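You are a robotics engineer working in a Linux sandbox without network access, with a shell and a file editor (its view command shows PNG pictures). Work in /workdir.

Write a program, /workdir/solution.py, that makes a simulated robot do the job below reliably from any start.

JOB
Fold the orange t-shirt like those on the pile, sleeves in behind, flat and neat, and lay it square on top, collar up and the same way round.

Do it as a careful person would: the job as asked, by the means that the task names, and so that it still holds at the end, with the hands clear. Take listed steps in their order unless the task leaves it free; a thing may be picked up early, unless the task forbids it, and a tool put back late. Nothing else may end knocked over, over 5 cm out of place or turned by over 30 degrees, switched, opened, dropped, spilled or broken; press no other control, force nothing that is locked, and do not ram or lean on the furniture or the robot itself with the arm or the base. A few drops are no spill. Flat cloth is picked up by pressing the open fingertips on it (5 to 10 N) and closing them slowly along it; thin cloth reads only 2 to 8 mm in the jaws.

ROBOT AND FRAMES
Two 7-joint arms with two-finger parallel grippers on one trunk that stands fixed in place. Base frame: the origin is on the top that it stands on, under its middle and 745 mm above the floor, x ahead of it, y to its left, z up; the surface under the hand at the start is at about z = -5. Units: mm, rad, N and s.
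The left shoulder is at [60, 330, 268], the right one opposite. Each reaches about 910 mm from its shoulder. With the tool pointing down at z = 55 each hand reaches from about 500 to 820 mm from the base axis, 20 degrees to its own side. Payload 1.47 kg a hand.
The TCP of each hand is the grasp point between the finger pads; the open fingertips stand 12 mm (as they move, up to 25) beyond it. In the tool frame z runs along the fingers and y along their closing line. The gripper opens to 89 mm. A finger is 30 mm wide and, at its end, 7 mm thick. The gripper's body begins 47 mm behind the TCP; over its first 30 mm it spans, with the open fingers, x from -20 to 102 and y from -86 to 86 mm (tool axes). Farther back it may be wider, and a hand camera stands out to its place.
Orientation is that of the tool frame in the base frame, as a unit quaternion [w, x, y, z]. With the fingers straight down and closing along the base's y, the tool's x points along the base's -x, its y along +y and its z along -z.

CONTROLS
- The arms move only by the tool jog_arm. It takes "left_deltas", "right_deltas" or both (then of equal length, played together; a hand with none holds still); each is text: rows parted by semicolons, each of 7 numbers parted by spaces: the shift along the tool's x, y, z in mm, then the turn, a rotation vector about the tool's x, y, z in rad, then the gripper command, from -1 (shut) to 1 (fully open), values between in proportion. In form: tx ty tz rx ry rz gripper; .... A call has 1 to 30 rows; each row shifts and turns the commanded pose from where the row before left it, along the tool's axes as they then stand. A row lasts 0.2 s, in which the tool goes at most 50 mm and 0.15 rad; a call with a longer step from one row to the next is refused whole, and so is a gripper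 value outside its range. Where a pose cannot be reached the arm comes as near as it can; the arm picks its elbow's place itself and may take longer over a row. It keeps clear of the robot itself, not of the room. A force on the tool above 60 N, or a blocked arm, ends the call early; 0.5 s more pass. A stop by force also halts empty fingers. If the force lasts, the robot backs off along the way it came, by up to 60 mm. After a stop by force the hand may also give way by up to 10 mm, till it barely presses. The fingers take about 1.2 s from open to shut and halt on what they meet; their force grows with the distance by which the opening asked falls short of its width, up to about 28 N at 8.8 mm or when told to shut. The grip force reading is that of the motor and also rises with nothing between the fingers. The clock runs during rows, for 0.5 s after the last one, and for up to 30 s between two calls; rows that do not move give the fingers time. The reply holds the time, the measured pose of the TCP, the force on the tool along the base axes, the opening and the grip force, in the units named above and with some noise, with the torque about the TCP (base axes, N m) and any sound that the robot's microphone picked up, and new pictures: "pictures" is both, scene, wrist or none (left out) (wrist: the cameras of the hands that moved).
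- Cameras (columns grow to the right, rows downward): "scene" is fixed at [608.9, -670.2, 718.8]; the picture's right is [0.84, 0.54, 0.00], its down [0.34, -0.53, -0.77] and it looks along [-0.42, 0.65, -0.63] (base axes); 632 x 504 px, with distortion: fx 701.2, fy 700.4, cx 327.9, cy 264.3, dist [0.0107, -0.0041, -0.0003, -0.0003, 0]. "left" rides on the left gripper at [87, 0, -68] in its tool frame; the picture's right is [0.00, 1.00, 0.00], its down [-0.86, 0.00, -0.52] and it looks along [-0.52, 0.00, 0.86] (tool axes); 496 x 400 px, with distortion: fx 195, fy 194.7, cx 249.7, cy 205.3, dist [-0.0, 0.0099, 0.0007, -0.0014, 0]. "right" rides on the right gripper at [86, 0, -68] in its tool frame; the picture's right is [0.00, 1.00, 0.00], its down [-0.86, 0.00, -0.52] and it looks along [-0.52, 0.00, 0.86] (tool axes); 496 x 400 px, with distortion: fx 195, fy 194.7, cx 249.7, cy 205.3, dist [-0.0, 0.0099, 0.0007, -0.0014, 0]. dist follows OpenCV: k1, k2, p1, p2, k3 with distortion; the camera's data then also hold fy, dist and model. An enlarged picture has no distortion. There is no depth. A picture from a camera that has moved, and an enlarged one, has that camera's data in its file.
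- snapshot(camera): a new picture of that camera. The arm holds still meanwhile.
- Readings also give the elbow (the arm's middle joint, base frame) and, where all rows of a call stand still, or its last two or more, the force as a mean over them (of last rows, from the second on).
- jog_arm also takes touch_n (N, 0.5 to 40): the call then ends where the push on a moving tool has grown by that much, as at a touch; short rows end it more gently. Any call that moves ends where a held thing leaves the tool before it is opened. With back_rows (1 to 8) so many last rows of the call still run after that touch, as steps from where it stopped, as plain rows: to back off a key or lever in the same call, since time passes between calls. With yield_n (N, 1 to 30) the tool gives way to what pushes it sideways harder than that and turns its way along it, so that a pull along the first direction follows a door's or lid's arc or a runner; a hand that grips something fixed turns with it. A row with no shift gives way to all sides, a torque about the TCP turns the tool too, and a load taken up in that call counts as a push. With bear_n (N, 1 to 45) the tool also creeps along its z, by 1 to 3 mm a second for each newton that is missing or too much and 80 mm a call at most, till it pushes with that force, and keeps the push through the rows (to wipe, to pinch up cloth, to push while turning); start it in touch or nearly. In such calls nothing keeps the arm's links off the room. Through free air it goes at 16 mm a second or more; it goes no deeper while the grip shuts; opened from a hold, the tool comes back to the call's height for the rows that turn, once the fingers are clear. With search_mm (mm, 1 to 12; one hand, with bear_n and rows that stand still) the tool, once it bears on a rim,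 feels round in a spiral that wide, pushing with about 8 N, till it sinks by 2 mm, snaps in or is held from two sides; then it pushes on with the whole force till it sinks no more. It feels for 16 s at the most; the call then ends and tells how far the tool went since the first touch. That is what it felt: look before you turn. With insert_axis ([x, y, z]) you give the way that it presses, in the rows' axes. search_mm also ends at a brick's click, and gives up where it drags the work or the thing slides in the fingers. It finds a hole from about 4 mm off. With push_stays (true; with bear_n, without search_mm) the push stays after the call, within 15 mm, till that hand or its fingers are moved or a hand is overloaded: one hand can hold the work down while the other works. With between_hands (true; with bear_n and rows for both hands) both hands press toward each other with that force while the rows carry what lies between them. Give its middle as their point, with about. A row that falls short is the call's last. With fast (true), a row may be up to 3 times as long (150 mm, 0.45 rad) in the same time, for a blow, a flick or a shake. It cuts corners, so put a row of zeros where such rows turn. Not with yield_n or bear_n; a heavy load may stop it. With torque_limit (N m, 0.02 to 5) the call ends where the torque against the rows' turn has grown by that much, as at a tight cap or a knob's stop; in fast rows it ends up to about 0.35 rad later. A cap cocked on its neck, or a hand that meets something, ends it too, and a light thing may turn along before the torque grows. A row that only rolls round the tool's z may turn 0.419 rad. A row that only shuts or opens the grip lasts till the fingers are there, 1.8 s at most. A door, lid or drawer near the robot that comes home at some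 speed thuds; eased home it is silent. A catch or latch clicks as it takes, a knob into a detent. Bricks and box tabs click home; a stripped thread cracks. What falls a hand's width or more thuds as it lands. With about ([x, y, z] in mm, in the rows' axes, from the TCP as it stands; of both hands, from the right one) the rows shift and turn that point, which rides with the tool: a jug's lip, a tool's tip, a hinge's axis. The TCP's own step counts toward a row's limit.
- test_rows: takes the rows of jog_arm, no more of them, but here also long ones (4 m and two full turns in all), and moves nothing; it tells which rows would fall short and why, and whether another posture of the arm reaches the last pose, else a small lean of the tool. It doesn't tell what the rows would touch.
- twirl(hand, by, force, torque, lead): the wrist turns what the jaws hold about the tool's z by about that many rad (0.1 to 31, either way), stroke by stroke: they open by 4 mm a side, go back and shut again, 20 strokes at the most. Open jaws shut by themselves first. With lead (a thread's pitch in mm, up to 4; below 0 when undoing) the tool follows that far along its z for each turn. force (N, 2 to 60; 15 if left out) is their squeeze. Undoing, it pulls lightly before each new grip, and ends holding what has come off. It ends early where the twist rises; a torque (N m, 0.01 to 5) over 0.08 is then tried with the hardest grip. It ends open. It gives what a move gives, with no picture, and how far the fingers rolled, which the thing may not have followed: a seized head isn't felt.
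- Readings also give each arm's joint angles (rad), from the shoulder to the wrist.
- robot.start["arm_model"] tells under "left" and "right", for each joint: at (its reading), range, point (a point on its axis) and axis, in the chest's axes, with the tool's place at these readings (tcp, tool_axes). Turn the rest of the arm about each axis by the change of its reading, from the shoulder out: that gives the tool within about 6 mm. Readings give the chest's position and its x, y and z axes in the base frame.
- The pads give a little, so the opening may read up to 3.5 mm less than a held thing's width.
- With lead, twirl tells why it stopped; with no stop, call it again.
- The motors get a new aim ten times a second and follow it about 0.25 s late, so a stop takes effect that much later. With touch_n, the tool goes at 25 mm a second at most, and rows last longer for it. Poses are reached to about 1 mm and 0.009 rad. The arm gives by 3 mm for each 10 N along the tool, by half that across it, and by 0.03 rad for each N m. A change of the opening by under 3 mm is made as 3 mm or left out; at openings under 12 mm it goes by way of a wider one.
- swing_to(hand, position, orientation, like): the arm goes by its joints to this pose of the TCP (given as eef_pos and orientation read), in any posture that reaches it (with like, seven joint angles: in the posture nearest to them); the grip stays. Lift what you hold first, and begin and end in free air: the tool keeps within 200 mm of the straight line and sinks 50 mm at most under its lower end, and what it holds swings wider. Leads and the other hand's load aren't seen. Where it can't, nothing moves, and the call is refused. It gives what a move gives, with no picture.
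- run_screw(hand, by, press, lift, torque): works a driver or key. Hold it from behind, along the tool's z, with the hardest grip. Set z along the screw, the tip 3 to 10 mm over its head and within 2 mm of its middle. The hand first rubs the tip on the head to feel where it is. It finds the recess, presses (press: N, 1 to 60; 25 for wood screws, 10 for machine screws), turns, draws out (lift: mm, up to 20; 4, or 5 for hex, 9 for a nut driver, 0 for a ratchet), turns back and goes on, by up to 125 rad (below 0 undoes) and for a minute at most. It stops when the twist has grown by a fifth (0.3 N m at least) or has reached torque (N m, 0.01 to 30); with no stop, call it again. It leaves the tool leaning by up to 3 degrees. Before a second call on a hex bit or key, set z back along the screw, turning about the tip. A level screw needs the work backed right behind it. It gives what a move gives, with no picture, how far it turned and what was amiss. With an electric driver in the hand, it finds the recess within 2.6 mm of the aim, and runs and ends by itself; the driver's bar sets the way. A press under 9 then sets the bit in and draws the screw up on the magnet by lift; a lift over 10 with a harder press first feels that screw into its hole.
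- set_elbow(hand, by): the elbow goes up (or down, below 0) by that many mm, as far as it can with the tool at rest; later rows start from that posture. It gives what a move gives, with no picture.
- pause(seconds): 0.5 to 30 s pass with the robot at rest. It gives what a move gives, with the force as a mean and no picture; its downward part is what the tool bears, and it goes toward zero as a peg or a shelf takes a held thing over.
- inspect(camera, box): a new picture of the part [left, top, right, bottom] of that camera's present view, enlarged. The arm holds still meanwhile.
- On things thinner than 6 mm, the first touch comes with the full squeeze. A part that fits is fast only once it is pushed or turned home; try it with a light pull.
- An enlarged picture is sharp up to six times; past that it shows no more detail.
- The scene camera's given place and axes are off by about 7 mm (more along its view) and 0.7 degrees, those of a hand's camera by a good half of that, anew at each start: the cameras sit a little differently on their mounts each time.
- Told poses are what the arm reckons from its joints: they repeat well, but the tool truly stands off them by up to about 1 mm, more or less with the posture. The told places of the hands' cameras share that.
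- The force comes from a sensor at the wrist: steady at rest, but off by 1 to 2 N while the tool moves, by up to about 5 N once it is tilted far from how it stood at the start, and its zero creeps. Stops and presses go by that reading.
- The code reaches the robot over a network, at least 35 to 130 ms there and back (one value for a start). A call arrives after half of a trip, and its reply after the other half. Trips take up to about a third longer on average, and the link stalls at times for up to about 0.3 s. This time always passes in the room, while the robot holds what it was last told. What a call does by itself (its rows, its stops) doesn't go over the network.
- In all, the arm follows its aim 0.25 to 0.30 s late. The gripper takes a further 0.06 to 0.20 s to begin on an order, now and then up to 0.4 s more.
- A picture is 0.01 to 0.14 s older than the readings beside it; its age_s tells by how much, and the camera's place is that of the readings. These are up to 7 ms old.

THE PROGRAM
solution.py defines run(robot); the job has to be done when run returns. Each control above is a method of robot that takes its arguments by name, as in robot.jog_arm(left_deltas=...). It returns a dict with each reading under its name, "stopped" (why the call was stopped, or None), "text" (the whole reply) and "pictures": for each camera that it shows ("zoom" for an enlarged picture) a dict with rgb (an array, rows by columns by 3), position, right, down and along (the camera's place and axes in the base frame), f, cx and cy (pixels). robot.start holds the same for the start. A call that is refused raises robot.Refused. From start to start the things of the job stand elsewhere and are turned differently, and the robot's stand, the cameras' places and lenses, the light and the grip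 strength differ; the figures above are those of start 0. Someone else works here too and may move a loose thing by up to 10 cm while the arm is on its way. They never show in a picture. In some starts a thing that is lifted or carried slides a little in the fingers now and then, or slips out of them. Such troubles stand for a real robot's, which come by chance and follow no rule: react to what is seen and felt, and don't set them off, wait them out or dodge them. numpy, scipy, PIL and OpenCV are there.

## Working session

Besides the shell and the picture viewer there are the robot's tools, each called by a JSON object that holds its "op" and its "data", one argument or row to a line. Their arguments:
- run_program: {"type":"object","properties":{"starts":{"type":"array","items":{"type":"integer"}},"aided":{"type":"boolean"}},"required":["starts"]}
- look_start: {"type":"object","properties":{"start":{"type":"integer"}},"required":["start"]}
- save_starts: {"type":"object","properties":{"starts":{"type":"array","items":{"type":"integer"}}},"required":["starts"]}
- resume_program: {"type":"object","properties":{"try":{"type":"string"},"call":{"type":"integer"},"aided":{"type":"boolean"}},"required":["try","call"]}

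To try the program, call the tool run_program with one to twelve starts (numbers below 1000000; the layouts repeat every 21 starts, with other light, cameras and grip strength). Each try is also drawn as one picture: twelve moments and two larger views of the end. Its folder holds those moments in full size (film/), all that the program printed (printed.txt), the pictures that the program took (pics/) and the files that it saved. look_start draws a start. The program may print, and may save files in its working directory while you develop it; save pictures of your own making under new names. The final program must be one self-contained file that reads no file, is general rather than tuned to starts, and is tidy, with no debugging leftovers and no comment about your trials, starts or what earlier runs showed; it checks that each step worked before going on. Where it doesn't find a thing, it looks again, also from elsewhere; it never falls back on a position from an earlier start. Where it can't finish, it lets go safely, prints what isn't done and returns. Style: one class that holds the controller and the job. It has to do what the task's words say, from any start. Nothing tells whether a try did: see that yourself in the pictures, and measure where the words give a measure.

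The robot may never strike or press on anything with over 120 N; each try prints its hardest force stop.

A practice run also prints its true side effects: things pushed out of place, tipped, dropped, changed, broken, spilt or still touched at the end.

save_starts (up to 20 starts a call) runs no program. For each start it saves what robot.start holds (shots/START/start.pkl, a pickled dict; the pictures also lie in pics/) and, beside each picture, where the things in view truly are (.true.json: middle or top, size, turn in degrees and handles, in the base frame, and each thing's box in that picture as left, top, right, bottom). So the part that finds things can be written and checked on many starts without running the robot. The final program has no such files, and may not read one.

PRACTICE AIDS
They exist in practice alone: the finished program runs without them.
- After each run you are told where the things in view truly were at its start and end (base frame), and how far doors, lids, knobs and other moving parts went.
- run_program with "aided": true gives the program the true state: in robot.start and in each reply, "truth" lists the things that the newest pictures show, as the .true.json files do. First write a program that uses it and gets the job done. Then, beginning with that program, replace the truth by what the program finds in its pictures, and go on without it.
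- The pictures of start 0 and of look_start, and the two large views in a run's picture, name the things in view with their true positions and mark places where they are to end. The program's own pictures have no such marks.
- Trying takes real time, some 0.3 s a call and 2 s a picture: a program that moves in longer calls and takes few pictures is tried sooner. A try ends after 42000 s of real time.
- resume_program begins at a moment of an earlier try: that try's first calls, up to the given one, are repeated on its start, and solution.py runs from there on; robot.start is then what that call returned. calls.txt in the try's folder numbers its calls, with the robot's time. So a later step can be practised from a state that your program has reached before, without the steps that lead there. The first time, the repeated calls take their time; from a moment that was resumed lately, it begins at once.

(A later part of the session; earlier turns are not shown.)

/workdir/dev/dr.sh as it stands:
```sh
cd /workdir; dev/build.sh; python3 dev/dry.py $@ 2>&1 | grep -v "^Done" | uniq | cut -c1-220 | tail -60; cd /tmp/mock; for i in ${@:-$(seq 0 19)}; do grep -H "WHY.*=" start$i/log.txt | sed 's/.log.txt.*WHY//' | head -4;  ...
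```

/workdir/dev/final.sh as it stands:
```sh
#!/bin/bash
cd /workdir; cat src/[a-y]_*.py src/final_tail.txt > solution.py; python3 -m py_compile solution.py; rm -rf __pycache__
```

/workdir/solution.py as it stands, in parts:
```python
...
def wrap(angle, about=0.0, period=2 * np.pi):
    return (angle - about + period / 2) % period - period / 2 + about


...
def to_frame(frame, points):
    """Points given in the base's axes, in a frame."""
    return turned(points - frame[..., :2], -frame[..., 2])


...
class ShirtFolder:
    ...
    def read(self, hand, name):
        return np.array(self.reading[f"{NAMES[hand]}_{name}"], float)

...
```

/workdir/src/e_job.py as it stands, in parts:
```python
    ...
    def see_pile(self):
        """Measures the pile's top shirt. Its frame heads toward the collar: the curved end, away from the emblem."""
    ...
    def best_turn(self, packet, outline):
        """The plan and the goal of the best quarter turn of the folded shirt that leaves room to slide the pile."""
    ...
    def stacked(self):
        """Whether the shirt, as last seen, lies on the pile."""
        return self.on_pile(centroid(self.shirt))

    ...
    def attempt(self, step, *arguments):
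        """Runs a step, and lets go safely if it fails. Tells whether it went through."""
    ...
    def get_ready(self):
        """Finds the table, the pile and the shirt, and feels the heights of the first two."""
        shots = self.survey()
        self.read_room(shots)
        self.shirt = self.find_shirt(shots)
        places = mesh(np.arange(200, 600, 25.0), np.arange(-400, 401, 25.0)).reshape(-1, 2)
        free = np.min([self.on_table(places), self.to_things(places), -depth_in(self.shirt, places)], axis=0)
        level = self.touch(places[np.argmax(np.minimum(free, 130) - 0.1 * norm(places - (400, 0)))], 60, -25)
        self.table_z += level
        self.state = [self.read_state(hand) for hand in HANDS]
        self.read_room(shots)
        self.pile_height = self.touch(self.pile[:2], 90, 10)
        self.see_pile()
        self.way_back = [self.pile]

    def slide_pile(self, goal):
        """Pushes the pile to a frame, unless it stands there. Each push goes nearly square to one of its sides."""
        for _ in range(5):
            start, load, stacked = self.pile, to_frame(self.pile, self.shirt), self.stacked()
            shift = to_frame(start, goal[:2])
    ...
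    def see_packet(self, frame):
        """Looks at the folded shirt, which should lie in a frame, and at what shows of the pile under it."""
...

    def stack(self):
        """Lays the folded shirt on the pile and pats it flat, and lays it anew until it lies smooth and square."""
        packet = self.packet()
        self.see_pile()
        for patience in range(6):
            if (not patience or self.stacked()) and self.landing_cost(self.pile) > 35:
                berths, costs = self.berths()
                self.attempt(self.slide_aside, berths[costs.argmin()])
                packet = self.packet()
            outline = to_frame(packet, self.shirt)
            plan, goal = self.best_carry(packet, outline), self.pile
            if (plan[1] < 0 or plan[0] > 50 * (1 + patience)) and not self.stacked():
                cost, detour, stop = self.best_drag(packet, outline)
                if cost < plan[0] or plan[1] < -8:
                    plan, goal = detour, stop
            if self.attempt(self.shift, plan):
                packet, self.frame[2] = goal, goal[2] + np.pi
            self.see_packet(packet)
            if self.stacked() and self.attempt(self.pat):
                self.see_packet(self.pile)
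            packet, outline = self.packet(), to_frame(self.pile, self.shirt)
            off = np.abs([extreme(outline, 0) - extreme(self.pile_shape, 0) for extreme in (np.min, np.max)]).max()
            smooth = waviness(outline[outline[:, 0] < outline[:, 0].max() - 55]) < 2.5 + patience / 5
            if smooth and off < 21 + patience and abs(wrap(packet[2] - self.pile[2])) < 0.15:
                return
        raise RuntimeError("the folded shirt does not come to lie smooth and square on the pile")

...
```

```bash
cd /workdir && python3 - <<'E'
f='src/e_job.py';s=open(f).read()
def sub(a,b):
    global s
    assert s.count(a)==1,a
    s=s.replace(a,b)
sub('''    def stack(self):
''','''    def bring(self, packet, plan, goal):
        """Tries to move the folded shirt from its frame to a goal as planned, and looks where it then lies."""
        if self.attempt(self.shift, plan):
            packet, self.frame[2] = goal, goal[2] + np.pi
        self.see_packet(packet)

    def stack(self):
''')
sub('''        self.see_pile()
        for patience in range(6):
''','''        self.see_pile()
        if abs(wrap(packet[2] - self.pile[2])) > 2.4:
            # In a half turn at one go, the arms would cross and twist the shirt.
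            self.bring(packet, *self.best_turn(packet, to_frame(packet, self.shirt)))
            packet = self.packet()
        for patience in range(6):
''')
sub('''            if self.attempt(self.shift, plan):
                packet, self.frame[2] = goal, goal[2] + np.pi
            self.see_packet(packet)
            if self.stacked()''','''            self.bring(packet, plan, goal)
            if self.stacked()''')
open(f,'w').write(s)
E
timeout 570 bash dev/dr.sh 18 39 14 12 20 17; cp old/final_092.py solution.py; grep -h "SLIDE\|TROUBLE" /tmp/mock/start{18,39,14,12,20,17}/log.txt
```

```text
The orange shirt lies folded on the pile.
18 t 259.3 calls 123 cpu 222 rooms 31/0 28/0 14/23 13/18 21/4 9/25 19/28 35/0 3/49 20/1 24/2 sites 600 270 30 4 258 least [-13.   0.  14.] [ 86. 121. 103.]
The orange shirt lies folded on the pile.
39 t 259.3 calls 123 cpu 222 rooms 31/0 28/0 14/23 13/18 21/4 9/25 19/28 35/0 3/49 20/1 24/2 sites 600 270 30 4 258 least [-13.   0.  14.] [ 86. 121. 103.]
The orange shirt lies folded on the pile.
14 t 240.7 calls 114 cpu 124 rooms 24/0 19/2 22/0 13/10 19/4 11/44 11/25 10/16 31/0 20/9 sites 334 221 33 5 250 least [-16.  -8.   1.] [74. 96. 69.]
The orange shirt lies folded on the pile.
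12 t 250.6 calls 123 cpu 210 rooms 25/0 31/0 24/6 8/31 17/10 19/20 8/30 35/0 13/67 24/5 7/14 sites 324 356 97 17 368 least [-14. -14.   5.] [ 23.  83. 105.]
The orange shirt lies folded on the pile.
17 t 210.4 calls 101 cpu 132 rooms 23/0 24/1 3/22 18/9 20/5 21/3 13/8 22/5 sites 62 113 52 1 115 least [ 8. 22. 19.] [47. 26. 77.]
multiprocessing.pool.RemoteTraceback: 
"""
Traceback (most recent call last):
  File "/workdir/dev/dry.py", line 50, in one
    m=mock.Mock(n);m.nw=8;s=Dry(Tap(m));s.i=n%21;s.vary(n);s.drawn=[];t0=time.time()
  File "/workdir/dev/mock.py", line 9, in __init__
    s.start=pickle.load(open(f'/workdir/shots/{n%21}/start.pkl','rb'))
                        ~~~~^^^^^^^^^^^^^^^^^^^^^^^^^^^^^^^^^^^^^^^^^
FileNotFoundError: [Errno 2] No such file or directory: '/workdir/shots/20/start.pkl'
"""

The above exception was the direct cause of the following exception:

Traceback (most recent call last):
  File "/workdir/dev/dry.py", line 69, in <module>
    mont(mp.Pool(2).map(one,L,1),'/workdir/dev/m.png',5,labels=list(map(str,L)))
         ~~~~~~~~~~~~~~^^^^^^^^^
FileNotFoundError: [Errno 2] No such file or directory: '/workdir/shots/20/start.pkl'
start18 slide_pile L:pile0@6/11=-19
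start18 logged L:own6@27/28=13 L:lock3@21/28=15 R:wall20@27/28=18 R:edge0@0/28=19
start39 slide_pile L:pile0@6/11=-19
start39 logged L:own6@27/28=13 L:lock3@21/28=15 R:wall20@27/28=18 R:edge0@0/28=19
start14 fold_once L:lock3@2/21=11 arms22-10@0/21=15
start12 hang L:edge0@14/49=5 L:foot8@40/49=8 L:wall18@29/49=17
start12 fold_once L:edge0@11/21=9 L:foot11@17/21=11 arms6-8@0/21=15
start12 logged arms15-14@26/27=6 R:lean0@5/27=15
#91 [145s t=163.3] SLIDE [178.22 -84.89  -0.14] to [206.13 113.15  -0.14]
#132 [221s t=245.3] SLIDE [206.1  113.15  -0.14] to [178.22 -84.89  -0.14]
#139 [222s t=259.3] SLIDE [178.41 -85.15  -0.14] to [178.25 -84.9   -0.14]
#91 [145s t=163.3] SLIDE [178.22 -84.89  -0.14] to [206.13 113.15  -0.14]
#132 [221s t=245.3] SLIDE [206.1  113.15  -0.14] to [178.22 -84.89  -0.14]
#139 [222s t=259.3] SLIDE [178.41 -85.15  -0.14] to [178.25 -84.9   -0.14]
#18 [35s t=28.1] SLIDE [394.01 403.16   2.88] to [403.   552.89   2.88]
#122 [123s t=230.4] SLIDE [402.89 552.93   2.88] to [394.01 403.16   2.88]
#128 [124s t=240.7] SLIDE [393.87 403.3    2.88] to [394.01 403.16   2.88]
#20 [34s t=31.2] SLIDE [238.11 121.11   3.18] to [236.29 171.08   3.18]
#133 [209s t=241.3] SLIDE [236.32 171.06   3.18] to [238.11 121.11   3.18]
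#139 [210s t=250.6] SLIDE [238.42 120.88   3.18] to [238.11 121.11   3.18]
#113 [132s t=210.4] SLIDE [ 368.79 -345.98   -0.12] to [ 368.83 -345.98   -0.12]grep: start20/log.txt: No such file or directory
grep: /tmp/mock/start20/log.txt: No such file or directory
```

```bash
cd /workdir && bash dev/final.sh && awk 'length>120' solution.py | wc -l && python3 -m pyflakes solution.py 2>&1 | head; tail -8 solution.py; grep -n "open(\|pickle\|truth" solution.py; cp solution.py old/final_095.py; rm -rf old/src_095; cp -r src old/src_095; python3 -c "print([n%21 for n in (147018,147039,147060,147014,147012,147020,147019,147017,147003,147006,147002,147010)])"
```

```text
0
python3.13: No module named pyflakes
        if stacked:
            print("The orange shirt lies folded on the pile.")
        else:
            print("Not done: the orange shirt does not lie neatly folded on the pile.")


def run(robot):
    ShirtFolder(robot).do_job()
[18, 18, 18, 14, 12, 20, 19, 17, 3, 6, 2, 10]
```

{"op": "run_program", "data": {
  "starts": [147018,147039,147060,147014,147012,147020,147019,147017,147003,147006,147002,147010]
}}

```text
start 147018: the program ran to its end; ended at 523 s after 151 calls; force stops 0; side effects: none; picture: runs/095_start147018/film.png
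truly, at the start (base frame, mm): orange t-shirt middle [292.0, 271.0, 16.0], its own corners (two of the hem, then the upper outer ends) [[311.0, 272.0, -8.0], [258.0, 312.0, -8.0], [224.0, 337.0, -4.0], [381.0, 229.0, -9.0]], the middle of its top edge [248.0, 377.0, -8.0], 24% lying open; folded blue t-shirt middle [178.0, -85.0, 22.0], turned -98.0 degrees; folded green t-shirt middle [189.0, -83.0, 0.0], turned -101.0 degrees
truly, at the end (base frame, mm): orange t-shirt middle [171.0, -68.0, 45.0], its own corners (two of the hem, then the upper outer ends) [[222.0, -56.0, 43.0], [228.0, -136.0, 37.0], [203.0, -45.0, 45.0], [234.0, -20.0, 40.0]], the middle of its top edge [285.0, -95.0, 34.0], 29% lying open
Trouble in fold_once: a move fell short.
While letting go: a move fell short.
While letting go: a move fell short.
The orange shirt lies folded on the pile.

start 147039: the program ran to its end; ended at 718 s after 185 calls; force stops 0; side effects: none; picture: runs/095_start147039/film.png
truly, at the start (base frame, mm): orange t-shirt middle [292.0, 271.0, 16.0], its own corners (two of the hem, then the upper outer ends) [[311.0, 272.0, -8.0], [258.0, 312.0, -8.0], [224.0, 337.0, -4.0], [381.0, 229.0, -9.0]], the middle of its top edge [248.0, 377.0, -8.0], 24% lying open
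truly, at the end (base frame, mm): orange t-shirt middle [166.0, -74.0, 43.0], its own corners (two of the hem, then the upper outer ends) [[231.0, -69.0, 37.0], [220.0, -115.0, 40.0], [214.0, -27.0, 47.0], [187.0, -134.0, 41.0]], the middle of its top edge [280.0, -85.0, 34.0], 28% lying open
Trouble in fold_once: a move fell short.
While letting go: a move fell short.
While letting go: a move fell short.
The orange shirt lies folded on the pile.

start 147060: the program ran to its end; ended at 807 s after 195 calls; force stops 0; side effects: none; picture: runs/095_start147060/film.png
truly, at the start (base frame, mm): orange t-shirt middle [292.0, 271.0, 16.0], its own corners (two of the hem, then the upper outer ends) [[311.0, 272.0, -8.0], [258.0, 312.0, -8.0], [224.0, 337.0, -4.0], [381.0, 229.0, -9.0]], the middle of its top edge [248.0, 377.0, -8.0], 24% lying open; folded blue t-shirt middle [178.0, -85.0, 22.0], turned -98.0 degrees; folded green t-shirt middle [189.0, -83.0, 0.0], turned -101.0 degrees
truly, at the end (base frame, mm): orange t-shirt middle [149.0, -73.0, 45.0], its own corners (two of the hem, then the upper outer ends) [[219.0, -83.0, 38.0], [216.0, -118.0, 39.0], [125.0, -143.0, 48.0], [209.0, -91.0, 38.0]], the middle of its top edge [254.0, -110.0, 34.0], 26% lying open
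The orange shirt lies folded on the pile.

start 147014: the program ran to its end; ended at 1317 s after 359 calls; force stops 0; side effects: none; picture: runs/095_start147014/film.png
truly, at the start (base frame, mm): orange t-shirt middle [163.0, 78.0, 18.0], its own corners (two of the hem, then the upper outer ends) [[145.0, 81.0, -6.0], [190.0, 32.0, -6.0], [219.0, 1.0, -2.0], [83.0, 135.0, -7.0]], the middle of its top edge [189.0, -34.0, -6.0], 24% lying open; folded blue t-shirt middle [394.0, 403.0, 24.0], turned 75.0 degrees; folded green t-shirt middle [380.0, 398.0, 3.0], turned 72.0 degrees
truly, at the end (base frame, mm): orange t-shirt middle [402.0, 391.0, 48.0], its own corners (two of the hem, then the upper outer ends) [[322.0, 375.0, 41.0], [339.0, 437.0, 39.0], [360.0, 392.0, 47.0], [404.0, 323.0, 49.0]], the middle of its top edge [320.0, 408.0, 36.0], 25% lying open
Trouble in fold_and_stack: the folded shirt is out of shape.
Trouble in free_hem: the fingers did not catch the cloth.
The orange shirt lies folded on the pile.

start 147012: the program ran to its end; ended at 532 s after 144 calls; force stops 0; side effects: none; picture: runs/095_start147012/film.png
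truly, at the start (base frame, mm): orange t-shirt middle [254.0, -238.0, 23.0], its own corners (two of the hem, then the upper outer ends) [[236.0, -244.0, -2.0], [299.0, -267.0, -2.0], [339.0, -281.0, 2.0], [156.0, -223.0, -2.0]], the middle of its top edge [327.0, -327.0, -1.0], 24% lying open; folded blue t-shirt middle [238.0, 121.0, 28.0], turned 92.0 degrees; folded green t-shirt middle [226.0, 115.0, 7.0], turned 89.0 degrees
truly, at the end (base frame, mm): orange t-shirt middle [260.0, 136.0, 50.0], its own corners (two of the hem, then the upper outer ends) [[178.0, 71.0, 43.0], [189.0, 154.0, 43.0], [234.0, 87.0, 57.0], [235.0, 186.0, 48.0]], the middle of its top edge [145.0, 135.0, 40.0], 27% lying open
The orange shirt lies folded on the pile.

start 147020: the program ran to its end; ended at 525 s after 143 calls; force stops 0; side effects: none; picture: runs/095_start147020/film.png
truly, at the start (base frame, mm): orange t-shirt middle [255.0, -284.0, 19.0], its own corners (two of the hem, then the upper outer ends) [[238.0, -276.0, -5.0], [269.0, -335.0, -5.0], [289.0, -373.0, -1.0], [193.0, -207.0, -5.0]], the middle of its top edge [250.0, -399.0, -5.0], 24% lying open; folded blue t-shirt middle [309.0, 124.0, 25.0], turned 89.0 degrees; folded green t-shirt middle [298.0, 121.0, 4.0], turned 86.0 degrees
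truly, at the end (base frame, mm): orange t-shirt middle [327.0, 130.0, 47.0], its own corners (two of the hem, then the upper outer ends) [[260.0, 117.0, 44.0], [251.0, 165.0, 41.0], [298.0, 95.0, 49.0], [300.0, 147.0, 49.0]], the middle of its top edge [208.0, 121.0, 37.0], 28% lying open
The orange shirt lies folded on the pile.

start 147019: the program ran to its end; ended at 4388 s after 1019 calls; force stops 0; side effects: none; picture: runs/095_start147019/film.png
truly, at the start (base frame, mm): orange t-shirt middle [222.0, -180.0, 21.0], its own corners (two of the hem, then the upper outer ends) [[204.0, -173.0, -3.0], [236.0, -232.0, -3.0], [256.0, -269.0, 1.0], [159.0, -104.0, -3.0]], the middle of its top edge [217.0, -295.0, -3.0], 24% lying open; folded blue t-shirt middle [286.0, 157.0, 27.0], turned 116.0 degrees; folded green t-shirt middle [280.0, 152.0, 6.0], turned 114.0 degrees
truly, at the end (base frame, mm): orange t-shirt middle [308.0, 174.0, 50.0], its own corners (two of the hem, then the upper outer ends) [[262.0, 111.0, 42.0], [204.0, 190.0, 45.0], [261.0, 227.0, 48.0], [322.0, 169.0, 48.0]], the middle of its top edge [197.0, 117.0, 39.0], 30% lying open
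Trouble in fold_once: stopped in row 4 (right hand): the held thing left the tool; the commanded pose is now the measured one.
Trouble in fold_and_stack: the folded shirt is out of shape.
Trouble in free_hem: a move fell short.
Trouble in free_hem: a move fell short.
Trouble in turn_over: stopped in row 4 (left hand): the held thing left the tool; the commanded pose is now the measured one.
Trouble in turn_over: stopped in row 4 (left hand): the held thing left the tool; the commanded pose is now the measured one.
Trouble in free_hem: a move fell short.
Trouble in free_hem: stopped in row 9 (right hand): the held thing left the tool; the commanded pose is now the measured one.
Trouble in turn_over: a move fell short.
While letting go: a move fell short.
Trouble in free_hem: stopped in row 21 (right hand): the arm was blocked (arm near the robot's body); the commanded pose is now the measured one.
While letting go: a move fell short.
While letting go: a move fell short.
While letting go: a move fell short.
While letting go: a move fell short.
Trouble in fold_and_stack: a move fell short.
While letting go: a move fell short.
While letting go: a move fell short.
Trouble in fold_once: stopped in row 5 (right hand): the held thing left the tool; the commanded pose is now the measured one.
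Trouble in fold_and_stack: the folded shirt is out of shape.
Trouble in free_hem: stopped in row 5 (right hand): the held thing left the tool; the commanded pose is now the measured one.
Trouble in turn_over: the arms have no room for the next step.
Trouble in free_hem: a move fell short.
While letting go: a move fell short.
While letting go: a move fell short.
Trouble in fold_and_stack: a fold did not come out neatly.
Trouble in fold_once: stopped in row 4 (right hand): the held thing left the tool; the commanded pose is now the measured one.
Trouble in fold_and_stack: the folded shirt is out of shape.
Not done: the orange shirt does not lie neatly folded on the pile.

start 147017: the program ran to its end; ended at 493 s after 151 calls; force stops 0; side effects: none; picture: runs/095_start147017/film.png
truly, at the start (base frame, mm): orange t-shirt middle [279.0, -84.0, 17.0], its own corners (two of the hem, then the upper outer ends) [[297.0, -78.0, -7.0], [235.0, -53.0, -7.0], [196.0, -37.0, -3.0], [376.0, -102.0, -7.0]], the middle of its top edge [209.0, 8.0, -7.0], 24% lying open; folded blue t-shirt middle [369.0, -346.0, 23.0], turned -97.0 degrees; folded green t-shirt middle [378.0, -342.0, 2.0], turned -99.0 degrees
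truly, at the end (base frame, mm): orange t-shirt middle [352.0, -344.0, 44.0], its own corners (two of the hem, then the upper outer ends) [[421.0, -329.0, 38.0], [416.0, -379.0, 39.0], [405.0, -309.0, 52.0], [395.0, -390.0, 43.0]], the middle of its top edge [471.0, -352.0, 35.0], 29% lying open
The orange shirt lies folded on the pile.

start 147003: the program ran to its end; ended at 851 s after 210 calls; force stops 0; side effects: none; picture: runs/095_start147003/film.png
truly, at the start (base frame, mm): orange t-shirt middle [205.0, -68.0, 26.0], its own corners (two of the hem, then the upper outer ends) [[186.0, -69.0, 1.0], [241.0, -107.0, 1.0], [276.0, -131.0, 5.0], [114.0, -29.0, 1.0]], the middle of its top edge [253.0, -172.0, 1.0], 24% lying open; folded blue t-shirt middle [309.0, 326.0, 31.0], turned 117.0 degrees; folded green t-shirt middle [303.0, 321.0, 10.0], turned 114.0 degrees
truly, at the end (base frame, mm): orange t-shirt middle [314.0, 338.0, 53.0], its own corners (two of the hem, then the upper outer ends) [[256.0, 274.0, 48.0], [234.0, 319.0, 45.0], [304.0, 311.0, 48.0], [335.0, 328.0, 51.0]], the middle of its top edge [199.0, 281.0, 50.0], 30% lying open
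The orange shirt lies folded on the pile.

start 147006: the program ran to its end; ended at 455 s after 127 calls; force stops 0; side effects: none; picture: runs/095_start147006/film.png
truly, at the start (base frame, mm): orange t-shirt middle [204.0, -148.0, 21.0], its own corners (two of the hem, then the upper outer ends) [[217.0, -134.0, -3.0], [151.0, -144.0, -3.0], [109.0, -151.0, 1.0], [297.0, -114.0, -3.0]], the middle of its top edge [97.0, -106.0, -3.0], 24% lying open; folded blue t-shirt middle [487.0, -557.0, 27.0], turned -73.0 degrees; folded green t-shirt middle [491.0, -547.0, 6.0], turned -76.0 degrees
truly, at the end (base frame, mm): orange t-shirt middle [470.0, -564.0, 50.0], its own corners (two of the hem, then the upper outer ends) [[520.0, -543.0, 44.0], [546.0, -570.0, 44.0], [488.0, -501.0, 57.0], [516.0, -601.0, 47.0]], the middle of its top edge [580.0, -538.0, 39.0], 26% lying open
The orange shirt lies folded on the pile.

start 147002: the program ran to its end; ended at 596 s after 168 calls; force stops 0; side effects: none; picture: runs/095_start147002/film.png
truly, at the start (base frame, mm): orange t-shirt middle [212.0, -137.0, 17.0], its own corners (two of the hem, then the upper outer ends) [[229.0, -130.0, -7.0], [166.0, -110.0, -7.0], [125.0, -97.0, -3.0], [310.0, -147.0, -8.0]], the middle of its top edge [135.0, -51.0, -7.0], 24% lying open; folded blue t-shirt middle [429.0, -591.0, 22.0], turned -36.0 degrees; folded green t-shirt middle [428.0, -575.0, 1.0], turned -38.0 degrees
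truly, at the end (base frame, mm): orange t-shirt middle [418.0, -617.0, 46.0], its own corners (two of the hem, then the upper outer ends) [[447.0, -558.0, 37.0], [471.0, -573.0, 44.0], [377.0, -561.0, 57.0], [470.0, -612.0, 47.0]], the middle of its top edge [478.0, -539.0, 35.0], 24% lying open
The orange shirt lies folded on the pile.

start 147010: the program ran to its end; ended at 471 s after 125 calls; force stops 0; side effects: none; picture: runs/095_start147010/film.png
truly, at the start (base frame, mm): orange t-shirt middle [303.0, -188.0, 18.0], its own corners (two of the hem, then the upper outer ends) [[287.0, -199.0, -6.0], [353.0, -205.0, -6.0], [396.0, -208.0, -2.0], [205.0, -199.0, -7.0]], the middle of its top edge [396.0, -255.0, -6.0], 24% lying open
truly, at the end (base frame, mm): orange t-shirt middle [308.0, 319.0, 46.0], its own corners (two of the hem, then the upper outer ends) [[262.0, 264.0, 40.0], [239.0, 291.0, 44.0], [327.0, 268.0, 54.0], [301.0, 287.0, 55.0]], the middle of its top edge [243.0, 230.0, 36.0], 27% lying open
The orange shirt lies folded on the pile.
```

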